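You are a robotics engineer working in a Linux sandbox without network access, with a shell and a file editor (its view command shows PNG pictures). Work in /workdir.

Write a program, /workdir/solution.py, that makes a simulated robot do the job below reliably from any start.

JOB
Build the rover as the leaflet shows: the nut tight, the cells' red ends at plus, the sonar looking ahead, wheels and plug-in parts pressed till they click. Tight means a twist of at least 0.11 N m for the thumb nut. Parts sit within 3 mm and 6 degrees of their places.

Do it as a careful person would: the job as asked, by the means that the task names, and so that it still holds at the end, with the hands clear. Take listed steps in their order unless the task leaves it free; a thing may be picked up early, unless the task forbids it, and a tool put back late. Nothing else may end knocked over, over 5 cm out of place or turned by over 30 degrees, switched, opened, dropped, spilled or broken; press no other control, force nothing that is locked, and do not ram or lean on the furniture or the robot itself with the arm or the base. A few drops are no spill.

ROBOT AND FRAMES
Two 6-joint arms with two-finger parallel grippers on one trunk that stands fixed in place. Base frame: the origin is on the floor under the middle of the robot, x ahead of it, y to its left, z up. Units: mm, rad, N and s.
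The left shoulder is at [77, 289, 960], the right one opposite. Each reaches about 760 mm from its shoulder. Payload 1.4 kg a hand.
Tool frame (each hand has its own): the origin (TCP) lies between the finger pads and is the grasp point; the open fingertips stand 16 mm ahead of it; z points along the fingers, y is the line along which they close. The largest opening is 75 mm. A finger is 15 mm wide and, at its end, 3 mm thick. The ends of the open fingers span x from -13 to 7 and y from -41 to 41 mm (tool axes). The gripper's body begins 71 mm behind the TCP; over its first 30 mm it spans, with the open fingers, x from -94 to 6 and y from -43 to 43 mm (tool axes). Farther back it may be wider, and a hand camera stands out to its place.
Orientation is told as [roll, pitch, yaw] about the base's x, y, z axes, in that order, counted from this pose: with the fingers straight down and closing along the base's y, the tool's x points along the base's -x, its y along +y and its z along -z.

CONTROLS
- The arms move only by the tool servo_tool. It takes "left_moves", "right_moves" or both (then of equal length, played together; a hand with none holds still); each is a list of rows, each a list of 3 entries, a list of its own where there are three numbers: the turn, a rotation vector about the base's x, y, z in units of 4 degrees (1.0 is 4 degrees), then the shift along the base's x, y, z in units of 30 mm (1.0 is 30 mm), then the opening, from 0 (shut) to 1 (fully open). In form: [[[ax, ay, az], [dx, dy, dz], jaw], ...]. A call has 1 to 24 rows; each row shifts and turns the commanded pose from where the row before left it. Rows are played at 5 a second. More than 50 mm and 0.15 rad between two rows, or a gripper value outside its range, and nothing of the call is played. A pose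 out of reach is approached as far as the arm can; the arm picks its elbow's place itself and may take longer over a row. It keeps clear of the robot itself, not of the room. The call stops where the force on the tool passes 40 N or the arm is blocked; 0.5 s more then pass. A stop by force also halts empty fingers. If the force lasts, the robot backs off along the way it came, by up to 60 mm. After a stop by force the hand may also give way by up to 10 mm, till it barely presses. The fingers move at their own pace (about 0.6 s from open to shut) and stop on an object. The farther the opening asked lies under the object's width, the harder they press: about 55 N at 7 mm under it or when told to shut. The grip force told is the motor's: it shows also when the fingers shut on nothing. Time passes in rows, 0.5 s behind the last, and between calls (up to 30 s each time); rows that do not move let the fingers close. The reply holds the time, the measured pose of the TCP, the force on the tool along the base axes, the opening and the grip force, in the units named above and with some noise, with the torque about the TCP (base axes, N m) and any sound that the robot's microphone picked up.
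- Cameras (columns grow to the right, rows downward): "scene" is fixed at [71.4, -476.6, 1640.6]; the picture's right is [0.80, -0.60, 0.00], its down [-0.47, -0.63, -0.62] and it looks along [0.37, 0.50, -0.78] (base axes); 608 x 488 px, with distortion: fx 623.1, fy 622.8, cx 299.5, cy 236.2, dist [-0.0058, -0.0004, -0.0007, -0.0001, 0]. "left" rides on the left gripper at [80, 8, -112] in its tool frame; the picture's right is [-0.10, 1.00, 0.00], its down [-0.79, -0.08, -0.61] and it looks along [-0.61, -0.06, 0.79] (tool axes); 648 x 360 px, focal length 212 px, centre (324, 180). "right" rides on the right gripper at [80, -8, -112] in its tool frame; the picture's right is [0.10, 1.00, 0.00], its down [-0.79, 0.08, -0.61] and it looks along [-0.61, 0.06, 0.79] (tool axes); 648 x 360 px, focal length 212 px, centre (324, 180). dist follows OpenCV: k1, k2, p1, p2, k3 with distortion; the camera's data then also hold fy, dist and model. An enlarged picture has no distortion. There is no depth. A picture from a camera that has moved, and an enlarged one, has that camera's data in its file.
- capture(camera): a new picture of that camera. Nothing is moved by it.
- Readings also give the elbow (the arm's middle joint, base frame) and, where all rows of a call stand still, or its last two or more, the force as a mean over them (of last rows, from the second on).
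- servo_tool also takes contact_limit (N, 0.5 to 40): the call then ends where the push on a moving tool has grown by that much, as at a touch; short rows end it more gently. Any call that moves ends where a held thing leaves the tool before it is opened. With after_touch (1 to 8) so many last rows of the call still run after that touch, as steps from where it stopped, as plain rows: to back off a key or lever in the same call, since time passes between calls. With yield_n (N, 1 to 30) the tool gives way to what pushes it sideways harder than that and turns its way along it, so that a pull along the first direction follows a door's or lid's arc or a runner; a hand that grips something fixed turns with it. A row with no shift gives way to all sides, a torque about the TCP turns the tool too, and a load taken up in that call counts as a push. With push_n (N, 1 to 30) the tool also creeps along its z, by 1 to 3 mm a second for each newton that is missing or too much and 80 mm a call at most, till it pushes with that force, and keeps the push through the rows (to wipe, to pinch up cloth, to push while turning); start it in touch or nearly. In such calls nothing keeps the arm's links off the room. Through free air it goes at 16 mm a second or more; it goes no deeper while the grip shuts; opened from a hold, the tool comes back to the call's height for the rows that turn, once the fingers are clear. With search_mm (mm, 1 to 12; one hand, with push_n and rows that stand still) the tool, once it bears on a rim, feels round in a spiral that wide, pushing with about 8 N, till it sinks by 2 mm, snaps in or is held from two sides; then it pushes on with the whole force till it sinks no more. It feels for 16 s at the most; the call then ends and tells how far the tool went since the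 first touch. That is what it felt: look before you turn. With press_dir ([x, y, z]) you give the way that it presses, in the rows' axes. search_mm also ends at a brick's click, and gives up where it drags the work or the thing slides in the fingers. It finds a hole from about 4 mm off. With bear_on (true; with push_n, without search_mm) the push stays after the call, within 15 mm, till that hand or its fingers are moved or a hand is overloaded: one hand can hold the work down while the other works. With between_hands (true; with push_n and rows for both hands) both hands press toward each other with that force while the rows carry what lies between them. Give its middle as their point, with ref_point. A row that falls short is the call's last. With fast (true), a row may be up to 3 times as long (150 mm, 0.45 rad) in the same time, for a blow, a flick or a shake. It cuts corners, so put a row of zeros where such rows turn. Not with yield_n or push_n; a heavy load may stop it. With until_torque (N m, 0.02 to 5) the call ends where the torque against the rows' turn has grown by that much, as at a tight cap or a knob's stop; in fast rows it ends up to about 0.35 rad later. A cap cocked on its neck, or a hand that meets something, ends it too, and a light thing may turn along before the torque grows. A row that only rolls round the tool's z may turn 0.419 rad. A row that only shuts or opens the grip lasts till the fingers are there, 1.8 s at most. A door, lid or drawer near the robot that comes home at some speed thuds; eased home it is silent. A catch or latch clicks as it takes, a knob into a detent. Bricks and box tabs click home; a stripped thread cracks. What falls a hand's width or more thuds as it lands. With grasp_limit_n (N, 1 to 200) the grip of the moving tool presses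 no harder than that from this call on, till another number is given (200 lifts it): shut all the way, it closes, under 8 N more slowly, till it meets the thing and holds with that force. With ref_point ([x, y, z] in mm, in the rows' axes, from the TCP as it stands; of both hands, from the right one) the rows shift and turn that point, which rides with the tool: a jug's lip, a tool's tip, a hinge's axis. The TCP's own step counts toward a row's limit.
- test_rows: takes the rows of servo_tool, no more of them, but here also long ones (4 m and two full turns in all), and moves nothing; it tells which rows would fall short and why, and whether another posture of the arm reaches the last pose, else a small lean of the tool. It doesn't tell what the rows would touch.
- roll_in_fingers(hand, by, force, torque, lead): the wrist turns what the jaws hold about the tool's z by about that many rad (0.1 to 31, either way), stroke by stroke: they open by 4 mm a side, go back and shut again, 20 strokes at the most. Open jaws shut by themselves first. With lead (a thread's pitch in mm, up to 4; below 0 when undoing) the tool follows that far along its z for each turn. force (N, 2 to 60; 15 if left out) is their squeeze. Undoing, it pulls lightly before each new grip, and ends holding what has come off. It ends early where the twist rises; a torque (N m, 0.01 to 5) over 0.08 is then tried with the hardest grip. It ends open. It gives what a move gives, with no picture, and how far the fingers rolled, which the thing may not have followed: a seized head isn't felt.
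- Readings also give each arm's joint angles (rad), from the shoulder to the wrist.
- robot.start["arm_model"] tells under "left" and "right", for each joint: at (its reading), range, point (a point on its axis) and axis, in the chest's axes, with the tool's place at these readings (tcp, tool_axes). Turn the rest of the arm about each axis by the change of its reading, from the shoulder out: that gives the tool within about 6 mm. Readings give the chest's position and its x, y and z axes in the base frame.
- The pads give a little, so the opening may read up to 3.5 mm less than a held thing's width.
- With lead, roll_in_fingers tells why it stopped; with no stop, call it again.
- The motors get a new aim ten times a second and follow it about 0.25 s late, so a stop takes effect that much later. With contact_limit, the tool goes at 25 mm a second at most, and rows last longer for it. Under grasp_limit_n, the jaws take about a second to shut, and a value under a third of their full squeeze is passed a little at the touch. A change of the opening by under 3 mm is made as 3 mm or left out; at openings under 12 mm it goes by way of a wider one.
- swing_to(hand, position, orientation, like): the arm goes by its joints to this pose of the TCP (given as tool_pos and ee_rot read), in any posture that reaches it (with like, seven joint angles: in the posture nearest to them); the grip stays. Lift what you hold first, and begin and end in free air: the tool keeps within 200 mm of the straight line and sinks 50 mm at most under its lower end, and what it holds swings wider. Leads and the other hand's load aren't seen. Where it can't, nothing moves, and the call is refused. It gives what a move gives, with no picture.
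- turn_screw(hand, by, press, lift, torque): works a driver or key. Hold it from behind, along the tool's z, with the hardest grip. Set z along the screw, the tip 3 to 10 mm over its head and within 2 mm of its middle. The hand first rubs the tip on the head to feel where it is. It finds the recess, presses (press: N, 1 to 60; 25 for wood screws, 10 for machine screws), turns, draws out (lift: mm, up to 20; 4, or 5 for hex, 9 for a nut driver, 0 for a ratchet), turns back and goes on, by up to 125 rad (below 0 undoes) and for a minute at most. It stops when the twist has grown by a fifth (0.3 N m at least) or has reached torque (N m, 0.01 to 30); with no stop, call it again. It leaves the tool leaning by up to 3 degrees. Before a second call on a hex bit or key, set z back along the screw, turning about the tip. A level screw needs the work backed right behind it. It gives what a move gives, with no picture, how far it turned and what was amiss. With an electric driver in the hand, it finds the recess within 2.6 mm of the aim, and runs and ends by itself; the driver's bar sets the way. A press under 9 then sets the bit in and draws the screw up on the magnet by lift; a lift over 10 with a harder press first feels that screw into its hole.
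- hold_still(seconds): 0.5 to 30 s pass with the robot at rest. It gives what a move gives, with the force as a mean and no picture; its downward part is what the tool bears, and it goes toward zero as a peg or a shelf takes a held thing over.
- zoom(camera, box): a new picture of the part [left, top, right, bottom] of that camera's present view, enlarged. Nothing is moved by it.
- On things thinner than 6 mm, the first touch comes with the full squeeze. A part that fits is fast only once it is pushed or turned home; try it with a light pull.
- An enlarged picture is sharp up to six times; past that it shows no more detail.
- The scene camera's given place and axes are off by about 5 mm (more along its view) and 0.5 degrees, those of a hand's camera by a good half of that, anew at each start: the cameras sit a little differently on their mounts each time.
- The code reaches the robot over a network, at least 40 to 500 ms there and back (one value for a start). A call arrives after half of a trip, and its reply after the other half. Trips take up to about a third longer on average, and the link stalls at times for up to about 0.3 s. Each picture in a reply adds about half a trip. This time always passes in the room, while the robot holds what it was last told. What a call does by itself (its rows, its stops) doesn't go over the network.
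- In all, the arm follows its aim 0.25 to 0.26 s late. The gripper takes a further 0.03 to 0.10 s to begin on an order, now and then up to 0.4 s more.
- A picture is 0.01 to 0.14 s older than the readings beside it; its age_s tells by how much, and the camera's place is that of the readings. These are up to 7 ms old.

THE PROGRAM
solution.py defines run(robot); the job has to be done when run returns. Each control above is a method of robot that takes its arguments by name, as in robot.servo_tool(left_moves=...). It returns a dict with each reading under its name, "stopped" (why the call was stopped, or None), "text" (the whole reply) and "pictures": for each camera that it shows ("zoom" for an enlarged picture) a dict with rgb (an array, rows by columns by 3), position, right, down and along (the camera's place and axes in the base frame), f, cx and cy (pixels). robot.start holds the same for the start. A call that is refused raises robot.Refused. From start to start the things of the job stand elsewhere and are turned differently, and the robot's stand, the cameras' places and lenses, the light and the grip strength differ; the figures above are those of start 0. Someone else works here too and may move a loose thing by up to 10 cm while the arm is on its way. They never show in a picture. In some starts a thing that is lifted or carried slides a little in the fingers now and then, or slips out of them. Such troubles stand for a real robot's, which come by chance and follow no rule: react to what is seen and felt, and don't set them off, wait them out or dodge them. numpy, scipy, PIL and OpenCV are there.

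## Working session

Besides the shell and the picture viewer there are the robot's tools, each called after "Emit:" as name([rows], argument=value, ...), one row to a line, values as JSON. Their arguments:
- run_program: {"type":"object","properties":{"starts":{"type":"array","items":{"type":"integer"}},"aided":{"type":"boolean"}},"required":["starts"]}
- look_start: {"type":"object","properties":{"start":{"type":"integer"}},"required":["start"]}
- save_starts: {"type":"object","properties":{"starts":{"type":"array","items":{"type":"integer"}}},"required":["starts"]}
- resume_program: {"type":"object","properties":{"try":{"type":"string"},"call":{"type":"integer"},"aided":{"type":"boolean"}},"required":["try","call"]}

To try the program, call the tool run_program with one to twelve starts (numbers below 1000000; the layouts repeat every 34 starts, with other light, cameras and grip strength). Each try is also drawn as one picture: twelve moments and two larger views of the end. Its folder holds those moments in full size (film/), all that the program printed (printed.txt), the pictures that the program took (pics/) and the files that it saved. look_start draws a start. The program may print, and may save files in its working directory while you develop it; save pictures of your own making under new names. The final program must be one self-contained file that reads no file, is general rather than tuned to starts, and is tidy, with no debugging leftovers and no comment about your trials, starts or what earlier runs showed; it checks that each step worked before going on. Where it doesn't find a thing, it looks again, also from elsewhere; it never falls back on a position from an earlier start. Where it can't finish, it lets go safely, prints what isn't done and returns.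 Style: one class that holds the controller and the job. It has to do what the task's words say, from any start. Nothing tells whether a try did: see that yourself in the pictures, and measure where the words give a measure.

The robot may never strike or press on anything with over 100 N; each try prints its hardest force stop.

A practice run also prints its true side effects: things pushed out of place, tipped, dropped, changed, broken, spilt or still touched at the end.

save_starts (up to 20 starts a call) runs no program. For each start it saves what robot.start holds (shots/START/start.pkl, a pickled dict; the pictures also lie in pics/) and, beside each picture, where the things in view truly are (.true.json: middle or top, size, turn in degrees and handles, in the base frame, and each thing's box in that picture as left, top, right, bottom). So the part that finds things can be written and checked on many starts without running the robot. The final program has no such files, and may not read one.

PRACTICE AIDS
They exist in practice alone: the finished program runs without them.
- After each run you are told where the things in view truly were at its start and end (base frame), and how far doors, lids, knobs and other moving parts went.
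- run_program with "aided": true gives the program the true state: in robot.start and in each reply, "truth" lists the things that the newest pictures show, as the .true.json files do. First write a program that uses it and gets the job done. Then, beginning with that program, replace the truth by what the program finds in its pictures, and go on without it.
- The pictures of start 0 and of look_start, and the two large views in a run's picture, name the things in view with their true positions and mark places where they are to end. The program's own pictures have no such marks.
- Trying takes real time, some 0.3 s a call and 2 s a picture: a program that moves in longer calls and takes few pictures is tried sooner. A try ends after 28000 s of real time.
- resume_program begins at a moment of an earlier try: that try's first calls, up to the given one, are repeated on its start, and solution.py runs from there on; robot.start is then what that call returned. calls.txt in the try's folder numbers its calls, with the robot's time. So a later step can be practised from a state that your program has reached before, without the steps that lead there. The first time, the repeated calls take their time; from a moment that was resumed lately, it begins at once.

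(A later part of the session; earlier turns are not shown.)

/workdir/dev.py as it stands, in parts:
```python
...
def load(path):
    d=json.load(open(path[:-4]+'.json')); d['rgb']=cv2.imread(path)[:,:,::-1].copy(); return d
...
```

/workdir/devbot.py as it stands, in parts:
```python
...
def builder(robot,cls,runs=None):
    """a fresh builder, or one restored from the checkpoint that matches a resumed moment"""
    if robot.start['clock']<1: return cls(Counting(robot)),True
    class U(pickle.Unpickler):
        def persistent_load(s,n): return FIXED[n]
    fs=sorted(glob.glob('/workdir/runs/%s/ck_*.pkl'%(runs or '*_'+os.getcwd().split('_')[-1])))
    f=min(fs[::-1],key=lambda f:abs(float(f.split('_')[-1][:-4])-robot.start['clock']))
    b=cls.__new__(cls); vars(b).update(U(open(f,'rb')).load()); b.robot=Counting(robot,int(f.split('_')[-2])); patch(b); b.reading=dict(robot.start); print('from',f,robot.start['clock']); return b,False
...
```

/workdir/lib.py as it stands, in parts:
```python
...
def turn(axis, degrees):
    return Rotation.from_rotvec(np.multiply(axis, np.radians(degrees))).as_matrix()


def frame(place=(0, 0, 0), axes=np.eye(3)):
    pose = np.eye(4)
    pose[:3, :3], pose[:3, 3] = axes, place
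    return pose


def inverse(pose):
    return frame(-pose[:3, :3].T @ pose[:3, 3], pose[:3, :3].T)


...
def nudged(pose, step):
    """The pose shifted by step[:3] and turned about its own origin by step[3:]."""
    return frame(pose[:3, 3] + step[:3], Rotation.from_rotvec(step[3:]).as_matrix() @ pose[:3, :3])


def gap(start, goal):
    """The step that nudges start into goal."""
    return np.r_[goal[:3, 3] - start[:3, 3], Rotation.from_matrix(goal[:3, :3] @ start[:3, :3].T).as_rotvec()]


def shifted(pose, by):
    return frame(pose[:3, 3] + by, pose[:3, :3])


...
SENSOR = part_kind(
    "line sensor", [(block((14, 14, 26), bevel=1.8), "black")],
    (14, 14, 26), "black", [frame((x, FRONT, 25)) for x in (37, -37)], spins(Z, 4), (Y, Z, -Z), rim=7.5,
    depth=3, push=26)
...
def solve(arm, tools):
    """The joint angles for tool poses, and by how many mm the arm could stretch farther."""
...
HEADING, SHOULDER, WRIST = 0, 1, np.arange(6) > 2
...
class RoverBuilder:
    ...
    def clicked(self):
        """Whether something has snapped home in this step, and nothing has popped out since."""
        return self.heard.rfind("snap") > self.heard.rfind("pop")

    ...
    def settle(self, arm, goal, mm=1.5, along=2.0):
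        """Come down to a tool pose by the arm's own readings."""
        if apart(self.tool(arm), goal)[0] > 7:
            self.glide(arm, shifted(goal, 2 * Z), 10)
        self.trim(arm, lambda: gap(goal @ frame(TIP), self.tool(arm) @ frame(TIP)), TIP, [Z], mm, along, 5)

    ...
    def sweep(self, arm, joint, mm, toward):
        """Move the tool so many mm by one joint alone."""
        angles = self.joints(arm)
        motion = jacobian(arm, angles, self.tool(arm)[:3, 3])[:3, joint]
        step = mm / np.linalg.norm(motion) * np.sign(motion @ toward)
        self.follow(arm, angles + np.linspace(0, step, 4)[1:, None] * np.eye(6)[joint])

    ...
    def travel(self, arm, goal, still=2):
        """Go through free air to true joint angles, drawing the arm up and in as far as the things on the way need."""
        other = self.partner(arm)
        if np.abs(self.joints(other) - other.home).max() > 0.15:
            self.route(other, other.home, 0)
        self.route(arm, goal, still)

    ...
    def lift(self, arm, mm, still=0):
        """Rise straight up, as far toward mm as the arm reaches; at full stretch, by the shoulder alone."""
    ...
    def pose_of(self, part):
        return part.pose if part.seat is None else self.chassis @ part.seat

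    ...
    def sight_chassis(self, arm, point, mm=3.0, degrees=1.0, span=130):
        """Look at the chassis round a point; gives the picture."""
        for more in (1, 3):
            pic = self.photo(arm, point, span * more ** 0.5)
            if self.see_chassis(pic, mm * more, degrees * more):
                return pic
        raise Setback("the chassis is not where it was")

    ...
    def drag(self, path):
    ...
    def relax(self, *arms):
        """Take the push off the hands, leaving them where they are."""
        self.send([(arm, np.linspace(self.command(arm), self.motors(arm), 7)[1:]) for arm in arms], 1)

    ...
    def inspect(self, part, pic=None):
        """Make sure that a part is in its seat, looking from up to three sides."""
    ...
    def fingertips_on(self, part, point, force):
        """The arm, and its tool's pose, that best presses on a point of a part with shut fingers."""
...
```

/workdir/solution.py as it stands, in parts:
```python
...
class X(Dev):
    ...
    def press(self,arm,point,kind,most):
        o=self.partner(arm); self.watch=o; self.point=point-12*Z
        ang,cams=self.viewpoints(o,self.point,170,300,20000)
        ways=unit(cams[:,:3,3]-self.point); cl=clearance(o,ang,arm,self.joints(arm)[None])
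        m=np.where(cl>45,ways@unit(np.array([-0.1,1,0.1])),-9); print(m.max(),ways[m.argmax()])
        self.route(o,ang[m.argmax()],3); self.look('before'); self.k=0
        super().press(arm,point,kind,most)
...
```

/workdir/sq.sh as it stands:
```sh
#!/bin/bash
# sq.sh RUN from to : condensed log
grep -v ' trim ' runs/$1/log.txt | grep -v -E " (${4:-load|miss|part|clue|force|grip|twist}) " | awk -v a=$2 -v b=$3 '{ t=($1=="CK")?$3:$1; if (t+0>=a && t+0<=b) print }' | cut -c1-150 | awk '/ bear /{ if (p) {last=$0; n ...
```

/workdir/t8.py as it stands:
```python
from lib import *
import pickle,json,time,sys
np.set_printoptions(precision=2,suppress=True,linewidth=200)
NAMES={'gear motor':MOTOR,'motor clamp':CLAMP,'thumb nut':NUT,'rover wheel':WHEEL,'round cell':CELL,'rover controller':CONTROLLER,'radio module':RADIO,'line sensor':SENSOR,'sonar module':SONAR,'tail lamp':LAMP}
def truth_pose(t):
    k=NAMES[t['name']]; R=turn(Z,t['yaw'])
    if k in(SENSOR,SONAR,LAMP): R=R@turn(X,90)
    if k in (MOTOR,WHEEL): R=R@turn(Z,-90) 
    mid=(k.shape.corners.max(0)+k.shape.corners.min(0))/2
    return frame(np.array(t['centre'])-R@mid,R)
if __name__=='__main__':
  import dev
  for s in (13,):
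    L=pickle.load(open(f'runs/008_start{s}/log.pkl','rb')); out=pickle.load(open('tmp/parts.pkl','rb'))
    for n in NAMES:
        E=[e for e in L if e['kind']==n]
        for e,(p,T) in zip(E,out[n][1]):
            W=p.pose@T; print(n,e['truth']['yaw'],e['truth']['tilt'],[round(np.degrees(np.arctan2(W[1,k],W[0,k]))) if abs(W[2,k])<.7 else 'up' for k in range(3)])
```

```bash
cd /workdir; grep -n -E "station|setback" runs/077_start131/log.txt | cut -c1-140; ls runs/077_start131 | head -20; ls shots | head -40; cat src/g_survey.py
```

```text
19: 122.5 station [ 380. -120.] -89.99999999999999 ['tail lamp']
437:1471.3 setback the line sensor needs a harder push
440:1476.5 station [ 370. -110.] -89.99999999999957 []
454:1556.7 setback the line sensor does not go home
457:1562.1 station [ 370. -110.] -90.0 ['line sensor']
583:1948.6 setback the line sensor needs a harder push
586:1954.3 station [ 370. -110.] -90.00000000000001 []
600:2025.7 setback the line sensor does not go home
603:2031.6 station [ 370. -110.] -90.00000000000001 ['line sensor']
617:2092.7 setback the chassis is not where it was
620:2125.3 station [ 370. -160.] -120.00000000000007 []
calls.txt
ck_0_0.0.pkl
ck_1000_1636.1.pkl
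ck_1048_1710.1.pkl
ck_1152_1884.2.pkl
ck_1182_1954.3.pkl
ck_1194_1970.5.pkl
ck_1220_2031.6.pkl
ck_1277_2125.3.pkl
ck_1290_2147.9.pkl
ck_1324_2202.1.pkl
ck_134_175.7.pkl
ck_1417_2361.3.pkl
ck_165_230.4.pkl
ck_194_278.6.pkl
ck_224_320.6.pkl
ck_282_408.0.pkl
ck_522_833.8.pkl
ck_570_903.3.pkl
ck_636_995.0.pkl
0
1
10
11
12
13
14
15
16
17
18
19
2
20
21
22
23
24
25
26
27
28
29
3
30
31
32
33
4
5
6
7
8
9

    # ------------------------------------------------------------ finding things

    def overlook(self, arm, ahead, aside):
        """Go to a high pose from which the table is seen round a place."""
        side = np.sign(arm.root[1])
        tilt = np.clip((ahead - 360) / 6, 5, 35)
        place = (270 + 2 * tilt, side * np.clip(side * aside, 20, 460), self.table() + 335)
        self.travel(arm, solve(arm, frame(place, turn(Y, -tilt) @ DOWN))[0], 3)

    def spot_chassis(self, arm):
        """Look for the yellow deck in all that a hand's camera sees. Glare pales it, so several shades are tried."""
        pic = self.snap(arm, np.r_[0, 0, arm.lens.size])
        red, yellow, _ = np.moveaxis(tints(pic), -1, 0)
        masks = [(yellow > shade) & (red > 0.05) & (red < 0.5) for shade in (0.5, 0.6, 0.75, 1.0)]
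        boxes = [cv2.minAreaRect(points[:, :2].astype(np.float32))
                 for mask in masks for points, area in blobs(pic, mask, self.table() + DECK, 16)[:5]
                 if area > 2500 and (np.abs(np.median(points[:, :2], axis=0) - (500, 0)) < (300, 450)).all()]
        boxes.sort(key=lambda box: np.abs(np.log(np.sort(box[1]) / (100, 245))).sum())
        for middle, (first, second), degrees in boxes[:3]:
            close = self.photo(arm, np.r_[middle, self.table()], 300)
            for heading in degrees + 90 * (first > second) + np.array([0, 180]):
                before = self.chassis, self.learnt.copy()
                self.expect_chassis(middle, heading)
                if self.see_chassis(close, 25, 9):
                    return True
                self.chassis, self.learnt = before
        return False

    def find_chassis(self):
        for ahead, aside in ((480, 100), (480, -100), (400, 250), (400, -250), (560, 200), (560, -200)):
            arm = self.arms[aside < 0]
            self.overlook(arm, ahead, aside)
            if self.spot_chassis(arm):
                return
        raise Setback("the chassis is nowhere to be seen")

    def learn_tint(self, pic):
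        """The table's colour in this camera, from beside the chassis."""
        uv = self.random.uniform(0, 1, (20000, 2)) * pic.size
        beyond = (np.abs(carry(inverse(self.chassis), on_plane(pic, uv, self.table()))[:, :2]) - (50, 122)).max(axis=1)
        u, v = uv[(beyond > 10) & (beyond < 70)].astype(int).T
        samples = tints(pic)[v, u]
        pic.arm.table_tint = commonest_tint(samples, np.median(samples, axis=0))

    def size_up(self, pic, kind, place, ups, leaning=False):
        """The fit, best by outline and colour, of a kind of part that rests near a place with one of the axes up."""
        others, fits = self.scenery(pic), []
        leans, reach = [np.zeros(3), X, Y, -X, -Y][:5 if leaning else 1], 0.4 * kind.size.max() + 6
        mm, degrees = (5, 12) if leaning else ((10, 10, 2.5), (0.7, 0.7, 12))
        for up in ups:
            headings, tries = np.arange(0, 360 / len(variants(kind, lying(kind, up, place, 0))), 15), []
            for lean, heading in itertools.product(leans, headings):
                pose = nudged(lying(kind, up, place, heading), np.r_[4 * Z * lean.any(), 0.35 * lean])
                tries.append((*slide(pic, kind.shape, inverse(pic.pose) @ pose, others, reach, 1.0), pose))
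            for local, _, pose in sorted(tries, key=lambda tried: -tried[1])[:7 if leaning else 4]:
                pose[:3, 3] = on_plane(pic, pixels(pic, local[:3, 3]), pose[2, 3])
                fits.append(self.match(pic, kind.shape, pose, others, mm, degrees))
        good = [seen for seen in fits if seen.score > kind.likeness]
        weight = 2.5 if len(good) > 1 and len(ups) > 1 else 0
        return max(good or fits, key=lambda seen: seen.score + weight * self.colour_share(pic, kind, seen))

    def colour_share(self, pic, kind, seen):
        """How much of what a fit has in the part's colour shows that colour."""
        points = carry(seen.local, self.random.uniform(-0.45, 0.45, (800, 3)) * kind.size)
        paints = cast([(kind.shape, seen.local), *self.scenery(pic)], np.zeros(3), unit(points))[1]
        u, v = pixels(pic, points[paints == PAINT[kind.paint]]).astype(int).clip(0, pic.size - 1).T
        return (painted(pic, kind.paint)[v, u].sum() + 1) / (len(u) + 1)

    def convinces(self, pic, kind, seen, share=0.15):
        """Whether a fit shows a whole part, with its outline and, as a shadow has not, a share of its colour."""
        whole = within(pic, pixels(pic, carry(seen.local, kind.shape.corners)), 3).all()
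        coloured = self.colour_share(pic, kind, seen)
        return whole and coloured > share and seen.score > kind.likeness + (0.08 if coloured < 0.85 else 0.03)

    def clues(self, pic, kind):
        """Places on the table, not taken by known things, that show about as much of a kind's colour as it has."""
        places, table, wood = [], painted(pic, "table"), painted(pic, "wood")
        areas = np.prod(kind.size) / kind.size
        ring = np.array([turn(Z, a)[0] for a in range(0, 360, 15)]) * (0.6 * kind.size.max() + 8)
        for points, area in blobs(pic, painted(pic, kind.paint), self.table() + np.median(kind.size) / 2, 3):
            place = points.mean(axis=0)
            local = carry(inverse(pic.pose), np.vstack([place, place + ring]))
            uv = pixels(pic, local[1:])
            u, v = uv[within(pic, uv, 0)].astype(int).T
            if (0.15 * areas.min() < area < 1.3 * np.linalg.norm(areas) and 200 < place[0] < 800
                    and np.linalg.norm(local[0]) < 650 and (table | wood)[v, u].sum() > 5
                    and np.isinf(cast(self.scenery(pic), np.zeros(3), unit(local[:1]))[0][0])):
                on_board = wood[v, u].sum() > table[v, u].sum() / (3 if kind is CELL else 1)
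                places.append(np.r_[place[:2], self.table() + BOARD * on_board])
        return places

    def missing(self):
        return [kind for kind in SEARCH_ORDER if sum(part.kind is kind for part in self.parts) < len(kind.seats)]

    def add_part(self, kind, pose, floor):
        """Note a part that is found. A wheel's faces look alike, so a lost one is taken to have turned the least."""
        axis, moved = self.lost_wheel[:3, 0], (pose - self.lost_wheel)[:3, 3]
        if kind is WHEEL and pose[:3, 0] @ (axis - Z * np.tanh(moved @ axis / 10)) < 0:
            pose = pose @ frame(axes=HALF_TURN)
        self.parts.append(Part(kind, tidied(kind, pose), floor))

    def note_rest(self):
        """Wheels stand in frames beside the cells, with the face that belongs outward toward the cells' red ends."""
        wheels, cells = ([part for part in self.parts if part.kind is kind and part.seat is None]
                         for kind in (WHEEL, CELL))
        for wheel, cell in itertools.product(wheels, cells):
            along = wheel.pose[:3, 0] @ cell.pose[:3, 0]
            if abs(along) > 0.9 and apart(wheel.pose, cell.pose)[0] < 105 and not wheel.ends_told:
                wheel.pose, wheel.ends_told = wheel.pose @ frame(axes=turn(Z, 180 * (along < 0))), True
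                for part in [wheel] + [cell for cell in cells if apart(wheel.pose, cell.pose)[0] < 105]:
                    part.pose, part.floor = laid_flat(part.kind, part.pose, self.table() + BOARD), BOARD
                stamp(self.frames, WHEEL_FRAME, frame((*wheel.pose[:2, 3], BOARD), wheel.pose[:3, :3]))

    def gather(self, pic, any_way):
        """Take a closer look at whatever in a picture could be a missing part."""
        for kind in self.missing():
            for place in self.clues(pic, kind):
                known = any(np.linalg.norm(self.pose_of(part)[:2, 3] - place[:2]) < 12 for part in self.parts)
                if known or kind not in self.missing():
                    continue
                close = self.photo(pic.arm, place + 8 * Z, 70 + kind.size.max())
                ways = [(kind.rests, False), (kind.rests[:2], True)] if any_way else [(kind.rests[:1], False)]
                for ups, leaning in ways:
                    seen = self.size_up(close, kind, place, ups, leaning)
                    self.tell("clue", kind, close, seen)
                    in_chassis = overlap(carry(inverse(self.chassis), seen.pose[None, :3, 3])[:, :2], (52, 124))
                    if self.convinces(close, kind, seen, 0.5 if leaning else 0.15) and (leaning or not in_chassis):
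                        self.add_part(kind, seen.pose, None if leaning else place[2] - self.table())
                        break

    def oddities(self, pic, kind):
        """The chassis's pixels that show no deck where it should be bare, or a kind's colour where nothing has it."""
        uv = 3 * np.indices(pic.size // 3).T + 1.5
        paints = cast(self.scenery(pic), np.zeros(3), rays_at(pic, uv).reshape(-1, 3))[1].reshape(uv.shape[:2])
        unlike = np.abs(PALETTE - PALETTE[PAINT[kind.paint]]).max(axis=1) > 50
        unlike[[PAINT["table"], PAINT["finger"], PAINT["unsure"]]] = False
        deck, other = (cv2.resize(cv2.erode(mask.astype(np.uint8), np.ones((3, 3))), pic.size,
                                  interpolation=cv2.INTER_NEAREST) > 0
                       for mask in (paints == PAINT["deck"], unlike[paints]))
        return (deck & ~painted(pic, "gold")) | (other & painted(pic, kind.paint))

    def gather_strays(self, arm):
        """Find the missing parts that have come to lie on the chassis."""
        pic = self.sight_chassis(arm, self.chassis[:3, 3], 4, 2, 220)
        for kind in self.missing():
            height = self.table() + DECK + 3
            for points, area in blobs(pic, self.oddities(pic, kind), height + np.median(kind.size) / 2, 4)[:2]:
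                if kind in self.missing() and area > 0.2 * np.prod(kind.size) / kind.size.max():
                    place = np.r_[points.mean(axis=0)[:2], height]
                    close = self.sight_chassis(arm, place, span=80 + kind.size.max())
                    seen = self.size_up(close, kind, place, kind.rests, leaning=True)
                    self.tell("clue", kind, close, seen)
                    if self.convinces(close, kind, seen, 0.55):
                        self.add_part(kind, seen.pose, None)

    def free_seats(self, kind):
        taken = [part.seat[:3, 3] for part in self.parts if part.seat is not None]
        return [seat for seat in kind.seats if not any(np.allclose(seat[:3, 3], place, atol=1) for place in taken)]

    def gather_seated(self, near):
        """Find the missing parts that sit, or lean, in a seat of their kind near a place."""
        for kind in self.missing():
            for part in (Part(kind, self.chassis @ seat, seat=seat) for seat in self.free_seats(kind)):
                if kind in self.missing() and np.linalg.norm((part.pose[:3, 3] - near)[:2]) < 45:
                    seen = self.see_seated(pic := self.view_seat(part), part)
                    if seen.seated and self.convinces(pic, kind, seen):
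                        self.parts.append(part)
                    elif kind is not WHEEL:
                        seen = self.size_up(pic, kind, np.r_[part.pose[:2, 3], self.table() + DECK], [Z], leaning=True)
                        self.tell("clue", kind, pic, seen)
                        if apart(seen.pose, part.pose)[0] < 18 and self.convinces(pic, kind, seen, 0.55):
                            self.add_part(kind, seen.pose, None)

    def scan(self, arm, any_way=False):
        """Note the bare table and the wheel rest, and find missing parts, in what a camera sees beyond its fingers."""
        (width, height), places = arm.lens.size, MAP_PLACES + self.table() * Z
        for left in (0, 0.45 * width):
            pic = self.snap(arm, (left, 0, left + 0.55 * width, 0.55 * height))
            local = carry(inverse(pic.pose), places)
            uv = pixels(pic, local)
            shown = within(pic, uv, 1) & (local[..., 2] > 50) & (np.linalg.norm(local, axis=-1) < 800)
            on_deck = carry(inverse(self.chassis), on_plane(pic, uv[shown], self.table() + DECK / 2))
            shown[shown] = (np.abs(on_deck[:, :2]) > (62, 135)).any(axis=1)
            u, v = uv[shown].astype(int).T
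            for paint, known in (("table", self.bare), ("wood", self.wood)):
                mask = cv2.morphologyEx(painted(pic, paint).astype(np.uint8), cv2.MORPH_OPEN, np.ones((5, 5)))
                known[shown] |= mask[v, u] > 0
            self.gather(pic, any_way)

    def chart(self):
        """Guess how high all else stands: the wider a patch that is not seen to be flat, the higher."""
        self.note_rest()
        known = np.zeros(MAP_SHAPE, np.float32)
        for body, pose in [(CHASSIS, self.chassis)] + [(part.kind.shape, self.pose_of(part)) for part in self.parts]:
            stamp(known, body, pose)
        bare = cv2.morphologyEx((self.bare | (grown(known, 16) > 0)).astype(np.uint8), cv2.MORPH_CLOSE, np.ones((5, 5)))
        self.bare = joined(bare > 0, [self.chassis[:3, 3]])
        board = cv2.morphologyEx(self.wood.astype(np.uint8), cv2.MORPH_OPEN, np.ones((4, 4)))
        board = cv2.morphologyEx(board, cv2.MORPH_CLOSE, np.ones((25, 25))) > 0
        self.board |= joined(board, [part.pose[:3, 3] for part in self.parts
                                     if part.floor == BOARD and part.seat is None])
        behind = np.maximum.accumulate(self.bare, axis=0) | (MAP_PLACES[..., 0] > 700)
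        width = inland(behind & ~self.bare & ~(self.board & self.wood))
        cone = np.minimum(3.5 * np.maximum(width - 3, 0), np.where(MAP_PLACES[..., 0] > 480, 300, 100))
        self.ground = np.max([cone, BOARD * self.board, self.frames], axis=0).astype(np.float32)
        self.bare &= ~self.board

    def survey(self):
        ahead, aside = self.chassis[:2, 3]
        for arm in self.arms[::-1]:
            for farther, wider in ((60, 90), (-70, 270)):
                self.overlook(arm, ahead + farther, aside + wider * np.sign(arm.root[1]))
                self.scan(arm)
        self.chart()
```

```bash
cd /workdir; ls shots/29 shots/29/pics; python3 -c "
import json,glob
f=glob.glob('shots/29/pics/*scene*.true.json')[0]
d=json.load(open(f))
for t in (d if isinstance(d,list) else d.get('things',d)): print(str(t)[:200])
"; ls runs/077_start131/film | head -20; ls runs/077_start131/pics | wc -l; ls runs/078_start131 runs/078_start131/film; cat x_tip.py
```

```text
shots/29:
pics
start.pkl

shots/29/pics:
000_left.json
000_left.png
000_left.true.json
000_right.json
000_right.png
000_right.true.json
000_scene.json
000_scene.png
000_scene.true.json
{'name': 'rover chassis', 'centre': [369.0, -121.0, 766.0], 'size': [100.0, 245.0, 52.0], 'yaw': -95.0, 'tilt': 0, 'foot_top_z': [740.0, 792.0], 'box': [302, 219, 394, 326]}
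{'name': 'gear motor', 'centre': [461.0, -12.0, 750.0], 'size': [20.0, 20.0, 56.0], 'yaw': -109.0, 'tilt': 90, 'foot_top_z': [740.0, 760.0], 'box': [269, 254, 295, 268]}
{'name': 'gear motor', 'centre': [340.0, -223.0, 750.0], 'size': [20.0, 20.0, 56.0], 'yaw': -90.0, 'tilt': 90, 'foot_top_z': [740.0, 760.0], 'box': [380, 250, 403, 269]}
{'name': 'motor clamp', 'centre': [380.0, 4.0, 746.0], 'size': [58.0, 27.0, 13.0], 'yaw': -31.0, 'tilt': 0, 'foot_top_z': [740.0, 753.0], 'box': [289, 281, 302, 308]}
{'name': 'rover wheel', 'centre': [481.0, 266.0, 768.0], 'size': [44.0, 44.0, 16.0], 'yaw': 173.0, 'tilt': 90, 'foot_top_z': [743.0, 792.0], 'box': [156, 304, 171, 325]}
{'name': 'round cell', 'centre': [434.0, 231.0, 755.0], 'size': [65.0, 18.0, 18.0], 'yaw': -97.0, 'tilt': 9, 'foot_top_z': [745.0, 765.0], 'box': [173, 316, 204, 336]}
{'name': 'line sensor', 'centre': [282.0, -214.0, 747.0], 'size': [14.0, 14.0, 26.0], 'yaw': 103.0, 'tilt': 90, 'foot_top_z': [740.0, 754.0], 'box': [398, 276, 411, 285]}
{'name': 'rover wheel', 'centre': [471.0, 186.0, 768.0], 'size': [44.0, 44.0, 16.0], 'yaw': 173.0, 'tilt': 90, 'foot_top_z': [743.0, 792.0], 'box': [192, 289, 207, 310]}
{'name': 'round cell', 'centre': [395.0, 236.0, 755.0], 'size': [65.0, 18.0, 18.0], 'yaw': -97.0, 'tilt': 9, 'foot_top_z': [745.0, 765.0], 'box': [179, 333, 212, 353]}
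{'name': 'line sensor', 'centre': [518.0, -251.0, 747.0], 'size': [14.0, 14.0, 26.0], 'yaw': 126.0, 'tilt': 90, 'foot_top_z': [740.0, 754.0], 'box': [354, 188, 361, 200]}
{'name': 'thumb nut', 'centre': [516.0, 11.0, 747.0], 'size': [20.0, 20.0, 14.0], 'yaw': 153.0, 'tilt': 0, 'foot_top_z': [740.0, 754.0], 'box': [256, 243, 265, 253]}
{'name': 'rover controller', 'centre': [559.0, -186.0, 748.0], 'size': [44.0, 28.0, 16.0], 'yaw': -67.0, 'tilt': 0, 'foot_top_z': [740.0, 756.0], 'box': [315, 184, 334, 205]}
{'name': 'radio module', 'centre': [541.0, -48.0, 748.0], 'size': [18.0, 24.0, 16.0], 'yaw': -16.0, 'tilt': 0, 'foot_top_z': [740.0, 756.0], 'box': [271, 222, 284, 233]}
{'name': 'sonar module', 'centre': [409.0, -408.0, 750.0], 'size': [36.0, 20.0, 28.0], 'yaw': -117.0, 'tilt': 90, 'foot_top_z': [740.0, 760.0], 'box': [431, 190, 450, 204]}
{'name': 'tail lamp', 'centre': [396.0, -240.0, 748.0], 'size': [16.0, 16.0, 35.0], 'yaw': 167.0, 'tilt': 90, 'foot_top_z': [740.0, 756.0], 'box': [377, 227, 389, 243]}
{'name': 'small propeller', 'centre': [305.0, 545.0, 746.0], 'size': [96.0, 14.0, 13.0], 'yaw': -86.0, 'tilt': 0, 'foot_top_z': [740.0, 753.0], 'box': [52, 448, 98, 480]}
00_0s.png
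01_50s.png
02_132s.png
03_210s.png
04_334s.png
05_647s.png
06_802s.png
07_1106s.png
08_1364s.png
09_1681s.png
10_2297s.png
11_2504s.png
720
runs/078_start131:
calls.txt
film
film.png
log.txt
pics
printed.txt
solution.py
trace.pkl
v1503_inspect.jpg

runs/078_start131/film:
00_0s.png
01_50s.png
02_91s.png
03_146s.png
04_235s.png
05_372s.png
06_518s.png
07_719s.png
08_896s.png
09_1106s.png
10_1292s.png
11_1523s.png
import sys; sys.path.insert(0,'/workdir')
from devbot import *
import dev
class X(Dev):
    watch=None
    def look(self,tag):
        o=self.watch; pic=self.photo(o,self.point,110)
        r=self.match(pic,CHASSIS,self.chassis,self.scenery(pic,CHASSIS),3,3,seek=6)
        p=[p for p in self.parts if p.kind is SENSOR and p.seat is not None][0]
        g=gap(self.chassis,r.pose); self.chassis,old=r.pose,self.chassis
        s=self.match(pic,SENSOR.shape,r.pose@p.seat,self.scenery(pic,p),2,4,seek=4); self.chassis=old
        h=gap(p.seat,inverse(r.pose)@s.pose)
        print(tag,'chassis %.2f'%r.score,g[:3].round(1),np.degrees(g[3:]).round(1),'sensor %.2f'%s.score,h[:3].round(1),np.degrees(h[3:]).round(1),self.heard)
        cv2.imwrite('x_%s.png'%tag,pic.rgb[...,::-1].astype(np.uint8))
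    def press(self,arm,point,kind,most):
        o=self.partner(arm); self.watch=o; self.point=point-12*Z
        ang,cams=self.viewpoints(o,self.point,170,300,20000)
        ways=unit(cams[:,:3,3]-self.point); cl=clearance(o,ang,arm,self.joints(arm)[None])
        m=np.where(cl>45,ways@unit(np.array([-0.1,1,0.1])),-9); print(m.max(),ways[m.argmax()])
        self.route(o,ang[m.argmax()],3); self.look('before'); self.k=0
        super().press(arm,point,kind,most)
    def bear(self,pushes,a,b):
        r=super().bear(pushes,a,b); self.k+=1; self.look('p%d_%d'%(self.k,b)); return r
@guarded
def run(robot):
    b,fresh=builder(robot,X,'077_start131'); b.heard=''
    words,call=b.next_step(); print(words)
    try: call()
    except Setback as e: print(e)
```

View /workdir/runs/077_start131/film/09_1681s.png

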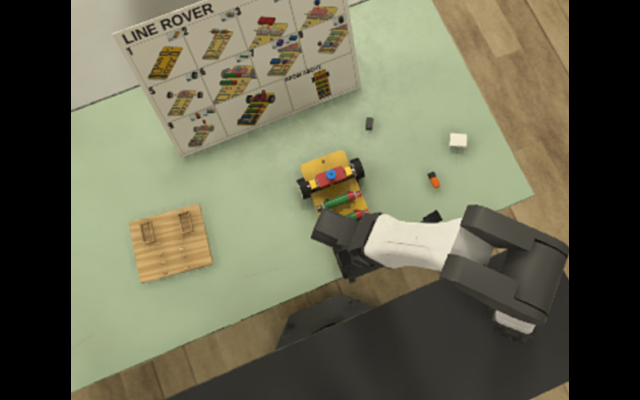

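```bash
cd /workdir; ./sq.sh 077_start131 1400 1565 none | grep -v -E " (load|miss|part) " | head -60; ./sq.sh 077_start131 2125 2400 none | grep -E "bear|heard|step|CK|inspect|plan" | head -50; sed -n 1,60p src/c_models.py
```

```text
1400.0 bear 13 13 [11]
1415.9 bear 28 28 [25]
1421.0 inspect line sensor 0.77 281 [ 0.   0.3  1.2  0.4 -0.4 -1. ] loose [0.3 0.4 1.8] d 185
CK 890 1421 press the line sensor home
1425.9 inspect line sensor 0.88 278 [ 0.   0.1  1.5  0.4  0.6 -1.6] loose [-0.8  0.9  0. ] d 226
1439.3 bear 13 13 [11]
1467.5 bear 38 33 [29]
1471.3 inspect line sensor 0.70 285 [ 0.  -0.   1.6  0.2 -0.1 -0.4] loose [0.5 0.  2.6] d 203
1471.3 setback the line sensor needs a harder push
1471.3 recover
CK 915 1476 bring the chassis within reach
1476.5 station [ 370. -110.] -89.99999999999957 []
CK 927 1493 press the line sensor home
1504.0 inspect line sensor 0.79 290 [ 0.   0.1  1.   0.1  0.1 -0.7] loose [0.3 0.  0.6] d 228
1526.5 bear 13 13 [11]
1553.0 bear 41 41 [35]
1556.7 inspect line sensor 0.85 299 [-0.1  0.1  0.5 -0.2 -0.  -0.3] loose [-0.6 -0.1 -0.4] d 204
1556.7 setback the line sensor does not go home
1556.7 recover
CK 958 1562 bring the chassis within reach
1562.1 station [ 370. -110.] -90.0 ['line sensor']
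CK 1277 2125 bring the chassis within reach
CK 1290 2148 mount the line sensor
2152.3 plan line sensor right SEAT [0. 0.] 14.0
2187.5 bear 13 13 [12]
2193.8 bear 21 21 [17]
2197.0 heard snap
2197.0 bear 25 25 [21]
CK 1324 2202 mount the tail lamp
2202.1 plan tail lamp right [389.  39.] [0. 0.] 15.6
2238.5 plan tail lamp left [359.   5.] [48. 42.] 15.6
2282.9 plan tail lamp right SEAT [0. 0.] 15.6
2343.5 bear 9 9 [8]
2353.0 bear 21 21 [17]
2356.2 heard snap
2356.2 bear 25 25 [20]
CK 1417 2361 mount the sonar
2367.0 plan sonar right [ 321. -405.] [51. 39.] 36.0

# ---------------------------------------------------------------- the kit

DECK, AXLE, PEG, FRONT, MIDDLE, CELL_ROWS = 12.0, 69.5, 109.5, -106.5, -65.5, (19.5, -22.5)
BOARD = 6.0


def chassis_solids():
    """The chassis: x toward the plus marks, y toward the tail, z up from the table."""
    solids = [(plate(100, 245, 8.3, DECK - 4, DECK), "deck"),
              (lathe([(2.5, DECK), (2.5, 49.5), (1, 52)], (0, AXLE, 0), sides=12), "unsure"),
              (lathe([(3, DECK), (3, 20.5), (1.5, 23)], (0, PEG, 0), sides=12), "unsure")]
    rims = (socket((-20, MIDDLE), 44.6, 28.6, 5) + socket((31, MIDDLE), 18.6, 24.6, 5)
            + socket((0, FRONT), 36.6, 12.6, 6))
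    for s in (-1, 1):
        rims += socket((27 * s, AXLE), 38.6, 20.6, 5.5) + socket((37 * s, FRONT), 14.6, 14.6, 7.5)
        for y in CELL_ROWS:
            rims += [wall((24 * s, y), 1, inner, 7.8, 10.4) for inner in (-9.3, 9.3)]
            solids.append((wall((0, y), 0, 33.2 * s, 14, 14), "unsure"))
            solids.append((block((10.6, 14, 0.1), (42.9 * s, y, DECK)), "red" if s > 0 else "black"))
    return solids + [(rim, "rim") for rim in rims]


def wall(centre, axis, inner, length, height):
    """A wall on the deck whose face, with a lead-in at its top, lies at inner along the axis from the centre."""
    section = [(0, 0), (3, 0), (3, height), (1.5, height), (0, height - 2)]
    points = np.array([(inner + np.sign(inner) * d, s * length / 2, z) for d, z in section for s in (-1, 1)])
    return points[:, [axis, 1 - axis, 2]] + (*centre, DECK)


def socket(centre, width, length, height):
    return [wall(centre, axis, s * inner / 2, other + 6, height)
            for axis, inner, other in ((0, width, length), (1, length, width)) for s in (-1, 1)]


def spins(axis, count):
    return [turn(axis, 360 * k / count) for k in range(count)]


def part_kind(name, solids, size, paint, seats, alike, rests, rim=0.0, grips=(1,), table_grips=(0, 1, 2), depth=6.0,
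              round_about=None, travel=None, bite=2.3, push=0, likeness=0.5, lean=25):
    """A kind of part, with z up when it is mounted and its origin in the middle of the box that the fingers take.

    alike are the turns that leave it the same, rests the axes that can be up when it lies on the table, and rim is
    how far its seat reaches up its sides. It is held along one of grips for mounting, else along one of table_grips,
    with the fingertips up to depth past its middle, and clicks home under a push of about so many newtons.
    """
    return SimpleNamespace(name=name, shape=shape(solids, 0.6), size=np.array(size, float), paint=paint, seats=seats,
                           alike=alike, rests=rests, rim=rim, grips=grips, table_grips=table_grips, depth=depth,
                           round_about=round_about, travel=travel or rim, bite=bite, push=push, likeness=likeness,
                           lean=lean)


CHASSIS = shape(chassis_solids())
WHEEL_FRAME = SimpleNamespace(bodies=[block((26, 52, 16))])
HALF_TURN = turn(Z, 180)

MOTOR = part_kind(
    "gear motor",
    [(block((24, 20, 20), (-7, 0, 0), 2), "steel"), (block((14, 20, 20), (12, 0, 0), 1), "gold"),
```

```bash
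cd /workdir; cat tr.py; OMP_NUM_THREADS=1 python3 tr.py 077_start131 1518 1556 r | cut -c1-170; OMP_NUM_THREADS=1 python3 tr.py 077_start131 2178 2200 r | cut -c1-170
```

```text
import sys,pickle,glob,numpy as np
from lib import *
np.set_printoptions(precision=1,suppress=True,linewidth=200)
f=open(glob.glob('runs/%s*/trace.pkl'%sys.argv[1])[0],'rb'); a,b=map(float,sys.argv[2:4]); first={}; last=None
while True:
    try: t,ch,d=pickle.load(f)
    except EOFError: break
    if a<=t<=b:
        for s in (['left','right'] if len(sys.argv)<5 else [{'l':'left','r':'right'}[sys.argv[4]]]):
            T,lead,F,M,w,q=d[s]; first.setdefault(s,T); g=gap(first[s],T)
            line=' '.join(map(str,[s[0],carry(T,TIP),np.degrees(g[3:]),'lead',(1e3*lead).round().astype(int),'F',F.round().astype(int),'w',w]))
            if line!=last: print('%.1f'%t,' '.join(line.split()).replace('[ ','['))
            last=line
1518.4 r [259.9 -81.4 790. ] [0. 0. 0.] lead [-4 23 6 -12 -10 -4] F [0 0 1] w 6.0
1520.2 r [260.8 -81. 786.7] [-0. -0.1 -0. ] lead [-4 19 4 8 -8 9] F [0 0 1] w 6.0
1522.0 r [259.7 -82.6 783.8] [-0.5 0.4 -0.2] lead [-2 38 5 5 -10 9] F [0 -1 6] w 6.0
1523.2 r [260.5 -81.6 783.5] [-0.5 0.2 -0.2] lead [-4 48 15 -25 -11 1] F [0 -1 9] w 6.0
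1526.5 r [265.3 -79.8 782. ] [-0.2 -1.1 0. ] lead [1 42 19 -86 2 -13] F [0 0 11] w 5.8
1529.7 r [265.2 -79.6 781.3] [-0.3 -1.2 0.1] lead [-1 52 25 -115 1 -18] F [-1 0 15] w 5.8
1532.9 r [264.9 -80.5 780.5] [-0.5 -1.1 0.1] lead [-1 63 29 -146 -1 -23] F [1 1 18] w 5.6
1536.1 r [265.5 -80.7 779.9] [-0.4 -1.2 0.1] lead [1 76 33 -174 -5 -26] F [-1 0 21] w 5.4
1539.2 r [265.7 -80.5 779.1] [-0.5 -1.4 0.2] lead [-1 87 39 -203 -5 -31] F [0 -1 24] w 5.4
1542.4 r [265.8 -80.8 778.6] [-0.6 -1.5 0.1] lead [0 99 44 -233 -7 -38] F [0 0 28] w 5.4
1546.0 r [266. -80.2 778.3] [-0.5 -1.7 0.1] lead [-2 112 48 -260 -9 -44] F [-1 0 31] w 5.3
1549.6 r [265.9 -82. 775.5] [-0.9 -1.7 -0.1] lead [0 118 50 -286 -9 -50] F [-2 0 34] w 5.3
1553.0 r [265.1 -82.1 775.7] [-0.8 -1.7 0. ] lead [-2 122 45 -283 -9 -50] F [-2 -1 35] w 5.3
1555.0 r [263.8 -81.1 782.8] [-0.5 -1.4 0. ] lead [-1 17 7 -24 -7 0] F [0 1 7] w 6.0
2178.1 r [291.1 -74.9 771. ] [-0. 0. 0.] lead [-6 30 4 8 5 5] F [-1 0 4] w 12.9
2181.5 r [290.5 -75.9 765.5] [-0.3 0.5 -0.1] lead [-4 27 11 -1 6 5] F [-1 -1 4] w 12.9
2182.9 r [291.3 -75.9 765.8] [1.6 -1.5 0.5] lead [3 -21 16 -21 11 -7] F [2 2 0] w 12.9
2184.1 r [290.5 -76.5 764.7] [2. -1.7 0.7] lead [3 -2 10 -22 12 -4] F [0 1 3] w 12.9
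2187.5 r [290.4 -77.1 763.3] [2. -1.6 0.4] lead [3 42 22 -40 10 -1] F [1 -1 12] w 12.9
2190.7 r [290.3 -76.3 762.6] [2.1 -1.7 0.5] lead [1 54 29 -49 13 -2] F [0 -1 15] w 12.9
2193.8 r [289.6 -77. 761.7] [1.9 -1.5 0.4] lead [1 66 35 -62 16 -4] F [0 0 17] w 12.9
2197.0 r [289.4 -76.6 760.3] [2.1 -1.4 0.8] lead [1 77 41 -70 15 3] F [1 0 20] w 12.9
2199.0 r [290.9 -77.5 763.3] [2. -1.6 0.8] lead [3 7 4 -11 4 3] F [0 -1 3] w 12.9
```

```bash
cd /workdir; cat > x_edge.py <<'E'
import sys; sys.path.insert(0,'/workdir')
from devbot import *
GOALS=[(370,-170,-90),(400,-110,-90)]
@guarded
def run(robot):
    b,fresh=builder(robot,Dev,'077_start131'); b.heard=''
    part=[p for p in b.parts if p.kind is SENSOR and p.seat is not None and not p.fast][0]
    for x,y,a in GOALS:
        goal=frame((x,y,b.chassis[2,3]),turn(Z,a)); way=gap(b.chassis,goal)
        b.drag([nudged(b.chassis,way*s) for s in np.linspace(0,1,9)[1:]])
        b.heard=''
        top=b.pose_of(part)[:3,3]+13*Z
        b.inspect(part)
        arm,tool=b.fingertips_on(part,top,41); tool=inverse(b.chassis)@tool
        b.travel(arm, solve(arm, shifted(b.chassis @ tool, 30 * Z))[0], 3)
        b.sight_chassis(arm, top)
        b.settle(arm, shifted(b.chassis @ tool, (4 + max(0, part.proud)) * Z), 1, 2)
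        b.sweep(arm, SHOULDER, 9, -Z)
        b.press(arm, top, part.kind, 38); b.relax(arm); b.lift(arm,45)
        print((x,y,a),b.chassis[:2,3].round(),arm.side,top.round(),repr(b.heard))
        if b.clicked(): break
E
cp x_edge.py solution.py; cat devbot.py | head -80
```

```text
from lib import *
import pickle,time
np.set_printoptions(precision=2,suppress=True,linewidth=200)
def slim(pic):
    d=dict(vars(pic)); d['rgb']=pic.rgb.astype(np.uint8); d['arm']=pic.arm.side; d.pop('slopes',0); d['fingers']=None; return d
import re,traceback,cv2
from t8 import NAMES,truth_pose
def short(text):
    return ' '.join(l for l in text.split('\n') if not re.match(r'\s*(clock|left_|right_|chest|left joints|right joints|:)',l))[:200]
class Dev(RoverBuilder):
    ab=False; cap=4200; verbose=True; save=True; n=0; quiet=('load',)
    def tell(self,what,*a):
        import io
        out=io.StringIO()
        with contextlib.redirect_stdout(out): self.tell2(what,*a)
        with open('log.txt','a') as f: f.write(out.getvalue())
    def halted(self,arms,reason):
        self.tell('halted',reason,[self.force(a) for a in arms]); super().halted(arms,reason)
    def match(self,pic,body,pose,others,*a,**k):
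        r=super().match(pic,body,pose,others,*a,**k)
        import sys; who=sys._getframe(2).f_code.co_name if sys._getframe(1).f_code.co_name=='sought' else sys._getframe(1).f_code.co_name
        if r.score<0.55 and who in('see_part','see_seated','see_chassis'):
            nm=lambda x:next((n for n,v in FIXED.items() if getattr(v,'shape',v) is x),None) or self.width(pic.arm)
            d=slim(pic); d.pop('tints',0); d['rgb']=cv2.imencode('.png',d['rgb'])[1]
            pickle.dump((d,nm(body),pose,[(nm(x),p) for x,p in others],a,k,r.score),open('m%06.1f_%s.pkl'%(self.reading['clock'],who),'wb'))
        return r
    def recover(self):
        self.tell('recover'); super().recover()
    def note(self,reply):
        super().note(reply)
        if reply['clock']>self.cap: raise TimeoutError('cap')
        if reply.get('heard'): self.tell('heard',reply['heard'])
        if (t:=short(reply.get('text',''))).strip() and 'pictures' in reply and 'zoom' not in reply['pictures']:
            with open('texts.txt','a') as f: f.write('%.1f %s\n'%(reply['clock'],t))
        with open('trace.pkl','ab') as f:
            pickle.dump((reply['clock'],self.chassis.astype('f'),{a.side:(self.tool(a).astype('f'),(self.command(a)-self.motors(a)).astype('f'),self.force(a),reply[a.side+'_moment'],self.width(a),self.motors(a).astype('f')) for a in self.arms}),f)
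    def bear(self,pushes,start,end):
        if self.ab and len(pushes)==2 and end>0:
            start=super().bear([SimpleNamespace(**{**vars(p),"sway":np.zeros((3,6))}) for p in pushes],start,end); self.tell("PLAIN",end)
            if self.clicked(): self.tell('PLAIN',end); return start
        r=super().bear(pushes,start,end)
        if self.clicked() and len(pushes)==1: self.tell('SWAY',end)
        return r
    def chart(self):
        super().chart(); show_map(self)
    def tell2(self,what,*a):
        c='%6.1f %s'%(self.reading['clock'],what); F=lambda g:np.r_[g[:3],np.degrees(g[3:])].round(1)
        if what in('part','load'):
            part,pic,seen=a[:3]; ref=a[3] if what=='part' else pic.tool@part.taken
            g=gap(ref,seen.pose)
            if what=='load': g=np.kron(np.eye(2),pic.tool[:3,:3].T)@g
            print(c,part.kind.name,'%.2f'%seen.score,seen.count,F(g))
            if self.save and (what=='part' or seen.score<0.55):
                import dev; self.n+=1; cv2.imwrite('v%04d_%s.jpg'%(self.reading['clock'],what),dev.draw(pic,[(part.kind.shape,seen.local)]+self.scenery(pic,part),1))
        elif what=='clue':
            kind,pic,seen=a; import dev; self.n+=1; cv2.imwrite('v%04d_%s_%.2f.jpg'%(self.reading['clock'],kind.name.replace(' ','_'),seen.score),dev.draw(pic,[(kind.shape,seen.local)],1))
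            print(c,kind.name,'%.2f'%seen.score,seen.pose[:3,3].round(),seen.pose[2,:3])
        elif what=='step': checkpoint(self,'%.0f %s'%(self.reading['clock'],a[0]))
        elif what=='plan': m=a[1]; print(c,a[0].kind.name,m.arm.side,'SEAT' if m.seating else m.goal[:2,3].round(),np.round(m.hold.tilts),m.hold.width)
        elif what=='ends':
            print(c,np.round(a[2],1)); self.n+=1; cv2.imwrite('v%03d_ends.png'%self.n,a[1].rgb[...,::-1].astype(np.uint8)); pickle.dump((a[0].pose,slim(a[1])),open('v%03d_ends.pkl'%self.n,'wb'))
        elif what=='inspect':
            part,pic,seen,miss=a; r=fit(pic,part.kind.shape,seen.local,self.scenery(pic,part),None,spread(8,2),(.7,.5,.4))
            print(c,part.kind.name,'%.2f'%seen.score,seen.count,F(miss),'loose',F(gap(part.seat,inverse(self.chassis)@pic.pose@r.pose))[:3],'d %.0f'%np.linalg.norm(r.pose[:3,3]))
            import dev; self.n+=1; cv2.imwrite('v%04d_%s.jpg'%(self.reading['clock'],what),dev.draw(pic,[(part.kind.shape,seen.local)]+self.scenery(pic,part),1))
        elif what=='trim': print(c,int(a[0]),(1e3*a[1]).round().astype(int),(1e3*a[2]).round().astype(int))
        elif what=='grip': print(c,a[1],a[2],F(a[3]))
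        elif what=='miss': print(c,F(a[1]))
        elif what=='press': print(c,a[0],a[2],short(a[3]))
        else: print(c,*a)
def all_truth(s):
    import json,glob
    T={}
    for f in glob.glob('/workdir/shots/%d/pics/*.true.json'%(s%34)):
        d=json.load(open(f)); d=d if isinstance(d,list) else d.get('things',d)
        for t in d: T[t['name'],tuple(np.round(t['centre']))]=t
    return list(T.values())
def from_truth(b,truth):
    ch=[t for t in truth if t['name']=='rover chassis'][0]
    b.learnt[60:]=*ch['centre'][:2],740,np.radians(ch['yaw']); b.chassis=b.resting_chassis()
```

Emit:
resume_program(try="077_start131", call=927)

```text
start 131: the program ran to its end; ended at 1647 s after 71 calls; force stops 0; side effects: none; picture: runs/079_start131/film.png
truly, at the start (base frame, mm): rover chassis middle [369.0, -121.0, 766.0], turned -95.0 degrees; gear motor middle [461.0, -12.0, 750.0], turned -109.0 degrees; gear motor middle [340.0, -223.0, 750.0], turned -90.0 degrees; motor clamp middle [380.0, 4.0, 746.0], turned -31.0 degrees; rover wheel middle [481.0, 266.0, 768.0], turned 173.0 degrees; round cell middle [434.0, 231.0, 755.0], turned -97.0 degrees; line sensor middle [282.0, -214.0, 747.0], turned 103.0 degrees; rover wheel middle [471.0, 186.0, 768.0], turned 173.0 degrees; round cell middle [395.0, 236.0, 755.0], turned -97.0 degrees; line sensor middle [518.0, -251.0, 747.0], turned 126.0 degrees; thumb nut middle [516.0, 11.0, 747.0], turned 153.0 degrees; rover controller middle [559.0, -186.0, 748.0], turned -67.0 degrees; radio module middle [541.0, -48.0, 748.0], turned -16.0 degrees; sonar module middle [409.0, -408.0, 750.0], turned -117.0 degrees; tail lamp middle [396.0, -240.0, 748.0], turned 167.0 degrees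; wheel rest middle [441.0, 230.0, 747.0], turned -97.0 degrees
truly, at the end (base frame, mm): rover chassis middle [397.0, -121.0, 766.0], turned -91.0 degrees; gear motor middle [466.0, -158.0, 762.0], turned 89.0 degrees; gear motor middle [467.0, -87.0, 762.0], turned 72.0 degrees; motor clamp middle [467.0, -123.0, 774.0], turned 88.0 degrees; rover wheel middle [465.0, -182.0, 762.0], turned 179.0 degrees; round cell middle [417.0, -121.0, 761.0], turned -91.0 degrees; line sensor middle [292.0, -81.0, 765.0], turned 0.0 degrees; rover wheel middle [468.0, -63.0, 762.0], turned -1.0 degrees; round cell middle [375.0, -120.0, 762.0], turned -91.0 degrees; line sensor middle [518.0, -251.0, 747.0], turned 126.0 degrees; thumb nut middle [467.0, -122.0, 788.0], turned 79.0 degrees; rover controller middle [332.0, -99.0, 760.0], turned -91.0 degrees; radio module middle [331.0, -150.0, 760.0], turned 89.0 degrees; sonar module middle [409.0, -408.0, 750.0], turned -117.0 degrees; tail lamp middle [350.0, -325.0, 748.0], turned -91.0 degrees; small propeller middle [305.0, 545.0, 746.0], turned -86.0 degrees
from /workdir/runs/077_start131/ck_927_1492.8.pkl 1492.8
(370, -170, -90) [ 369. -169.] right [ 263. -132.  782.] ''
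(400, -110, -90) [ 399. -115.] right [293. -77. 782.] 'snap'
```

```bash
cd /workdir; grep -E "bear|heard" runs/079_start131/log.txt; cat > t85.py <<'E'
import json,glob,pickle,numpy as np,cv2
from lib import *
for s in range(34):
    st=pickle.load(open('shots/%d/start.pkl'%s,'rb')); p=st['pictures']['scene']; rgb=p['rgb'].astype(float)
    T=json.load(open('shots/%d/pics/000_scene.true.json'%s)); T=T if isinstance(T,list) else T.get('things',T)
    ch=[t for t in T if t['name']=='rover chassis']
    R=np.array([p['right'],p['down'],p['along']]); o=np.array(p['position'])
    def px(P):
        L=(P-o)@R.T; return np.stack([p['cx']+p['f']*L[...,0]/L[...,2],p['cy']+p['f']*L[...,1]/L[...,2]],-1)
    xs=np.arange(150,420,1.); out=[]
    ref=None
    ys=np.arange(-300,300,20.)
    P=np.stack(np.broadcast_arrays(xs[None],ys[:,None],740.),-1); uv=px(P).astype('f')
    im=cv2.remap(rgb.astype('f'),uv[...,0],uv[...,1],cv2.INTER_LINEAR)
    ch_=im/(im.sum(-1,keepdims=True)+1); tab=np.median(ch_[:,200:].reshape(-1,3),0); br=np.median(im[:,200:].sum(-1))
    ok=(np.abs(ch_-tab).sum(-1)<0.04)&(im.sum(-1)>0.5*br)
    share=ok.mean(0); e=xs[np.argmax(share>0.3)]
    if ch:
        c=ch[0]; a=np.radians(c['yaw']); nose=c['centre'][0]-abs(np.sin(a))*122.5-abs(np.cos(a))*50
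        print(s,'edge',e,'chassis',c['centre'][:2],c['yaw'],'nearest corner %.0f'%nose,'gap %.0f'%(nose-e))
    else: print(s,e)
E
OMP_NUM_THREADS=1 python3 t85.py
```

```text
1545.8 bear 13 13 [13]
1549.1 bear 17 17 [15]
1552.2 bear 21 21 [19]
1555.4 bear 25 25 [23]
1558.6 bear 29 29 [25]
1562.4 bear 33 30 [28]
1566.2 bear 37 30 [28]
1570.3 bear 38 30 [27]
1574.5 bear 38 30 [28]
1630.6 bear 13 13 [13]
1633.8 bear 17 17 [17]
1637.0 bear 21 21 [20]
1640.2 bear 25 25 [22]
1643.4 heard snap
1643.4 bear 29 29 [26]
0 edge 284.0 chassis [507.0, 52.0] -86.0 nearest corner 381 gap 97
1 edge 243.0 chassis [449.0, 46.0] -91.0 nearest corner 326 gap 83
2 edge 289.0 chassis [505.0, 75.0] -92.0 nearest corner 381 gap 92
3 edge 337.0 chassis [501.0, 201.0] 81.0 nearest corner 372 gap 35
4 edge 290.0 chassis [442.0, 56.0] -80.0 nearest corner 313 gap 23
5 edge 239.0 chassis [435.0, -28.0] 178.0 nearest corner 381 gap 142
6 edge 246.0 chassis [406.0, -12.0] -91.0 nearest corner 283 gap 37
7 edge 249.0 chassis [432.0, 97.0] -86.0 nearest corner 306 gap 57
8 edge 232.0 chassis [422.0, -41.0] -86.0 nearest corner 296 gap 64
9 edge 187.0 chassis [388.0, -113.0] -90.0 nearest corner 266 gap 78
10 edge 246.0 chassis [391.0, 89.0] -80.0 nearest corner 262 gap 16
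11 edge 257.0 chassis [400.0, 99.0] -79.0 nearest corner 270 gap 13
12 edge 291.0 chassis [488.0, 56.0] -95.0 nearest corner 362 gap 71
13 edge 236.0 chassis [383.0, -10.0] -90.0 nearest corner 260 gap 24
14 edge 187.0 chassis [339.0, -85.0] -100.0 nearest corner 210 gap 23
15 edge 193.0 chassis [388.0, 70.0] -87.0 nearest corner 263 gap 70
16 edge 282.0 chassis [364.0, -132.0] -80.0 nearest corner 235 gap -47
17 edge 192.0 chassis [389.0, -5.0] -94.0 nearest corner 263 gap 71
18 edge 181.0 chassis [343.0, -136.0] -83.0 nearest corner 215 gap 34
19 edge 235.0 chassis [388.0, 87.0] -90.0 nearest corner 266 gap 30
20 edge 297.0 chassis [495.0, 9.0] -96.0 nearest corner 368 gap 71
21 edge 293.0 chassis [459.0, -4.0] -111.0 nearest corner 327 gap 34
22 edge 237.0 chassis [392.0, -53.0] -91.0 nearest corner 269 gap 32
23 edge 290.0 chassis [470.0, 80.0] -98.0 nearest corner 342 gap 52
24 edge 289.0 chassis [447.0, 131.0] -98.0 nearest corner 319 gap 30
25 edge 289.0 chassis [434.0, 59.0] -91.0 nearest corner 311 gap 22
26 edge 245.0 chassis [458.0, -83.0] 109.0 nearest corner 326 gap 81
27 edge 302.0 chassis [403.0, -76.0] -88.0 nearest corner 279 gap -23
28 edge 235.0 chassis [403.0, -137.0] -75.0 nearest corner 272 gap 37
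29 edge 246.0 chassis [369.0, -121.0] -95.0 nearest corner 243 gap -3
30 edge 307.0 chassis [455.0, -149.0] 88.0 nearest corner 331 gap 24
31 edge 251.0 chassis [448.0, -33.0] 176.0 nearest corner 390 gap 139
32 edge 245.0 chassis [453.0, -16.0] -92.0 nearest corner 329 gap 84
33 edge 293.0 chassis [488.0, -32.0] -104.0 nearest corner 357 gap 64
```

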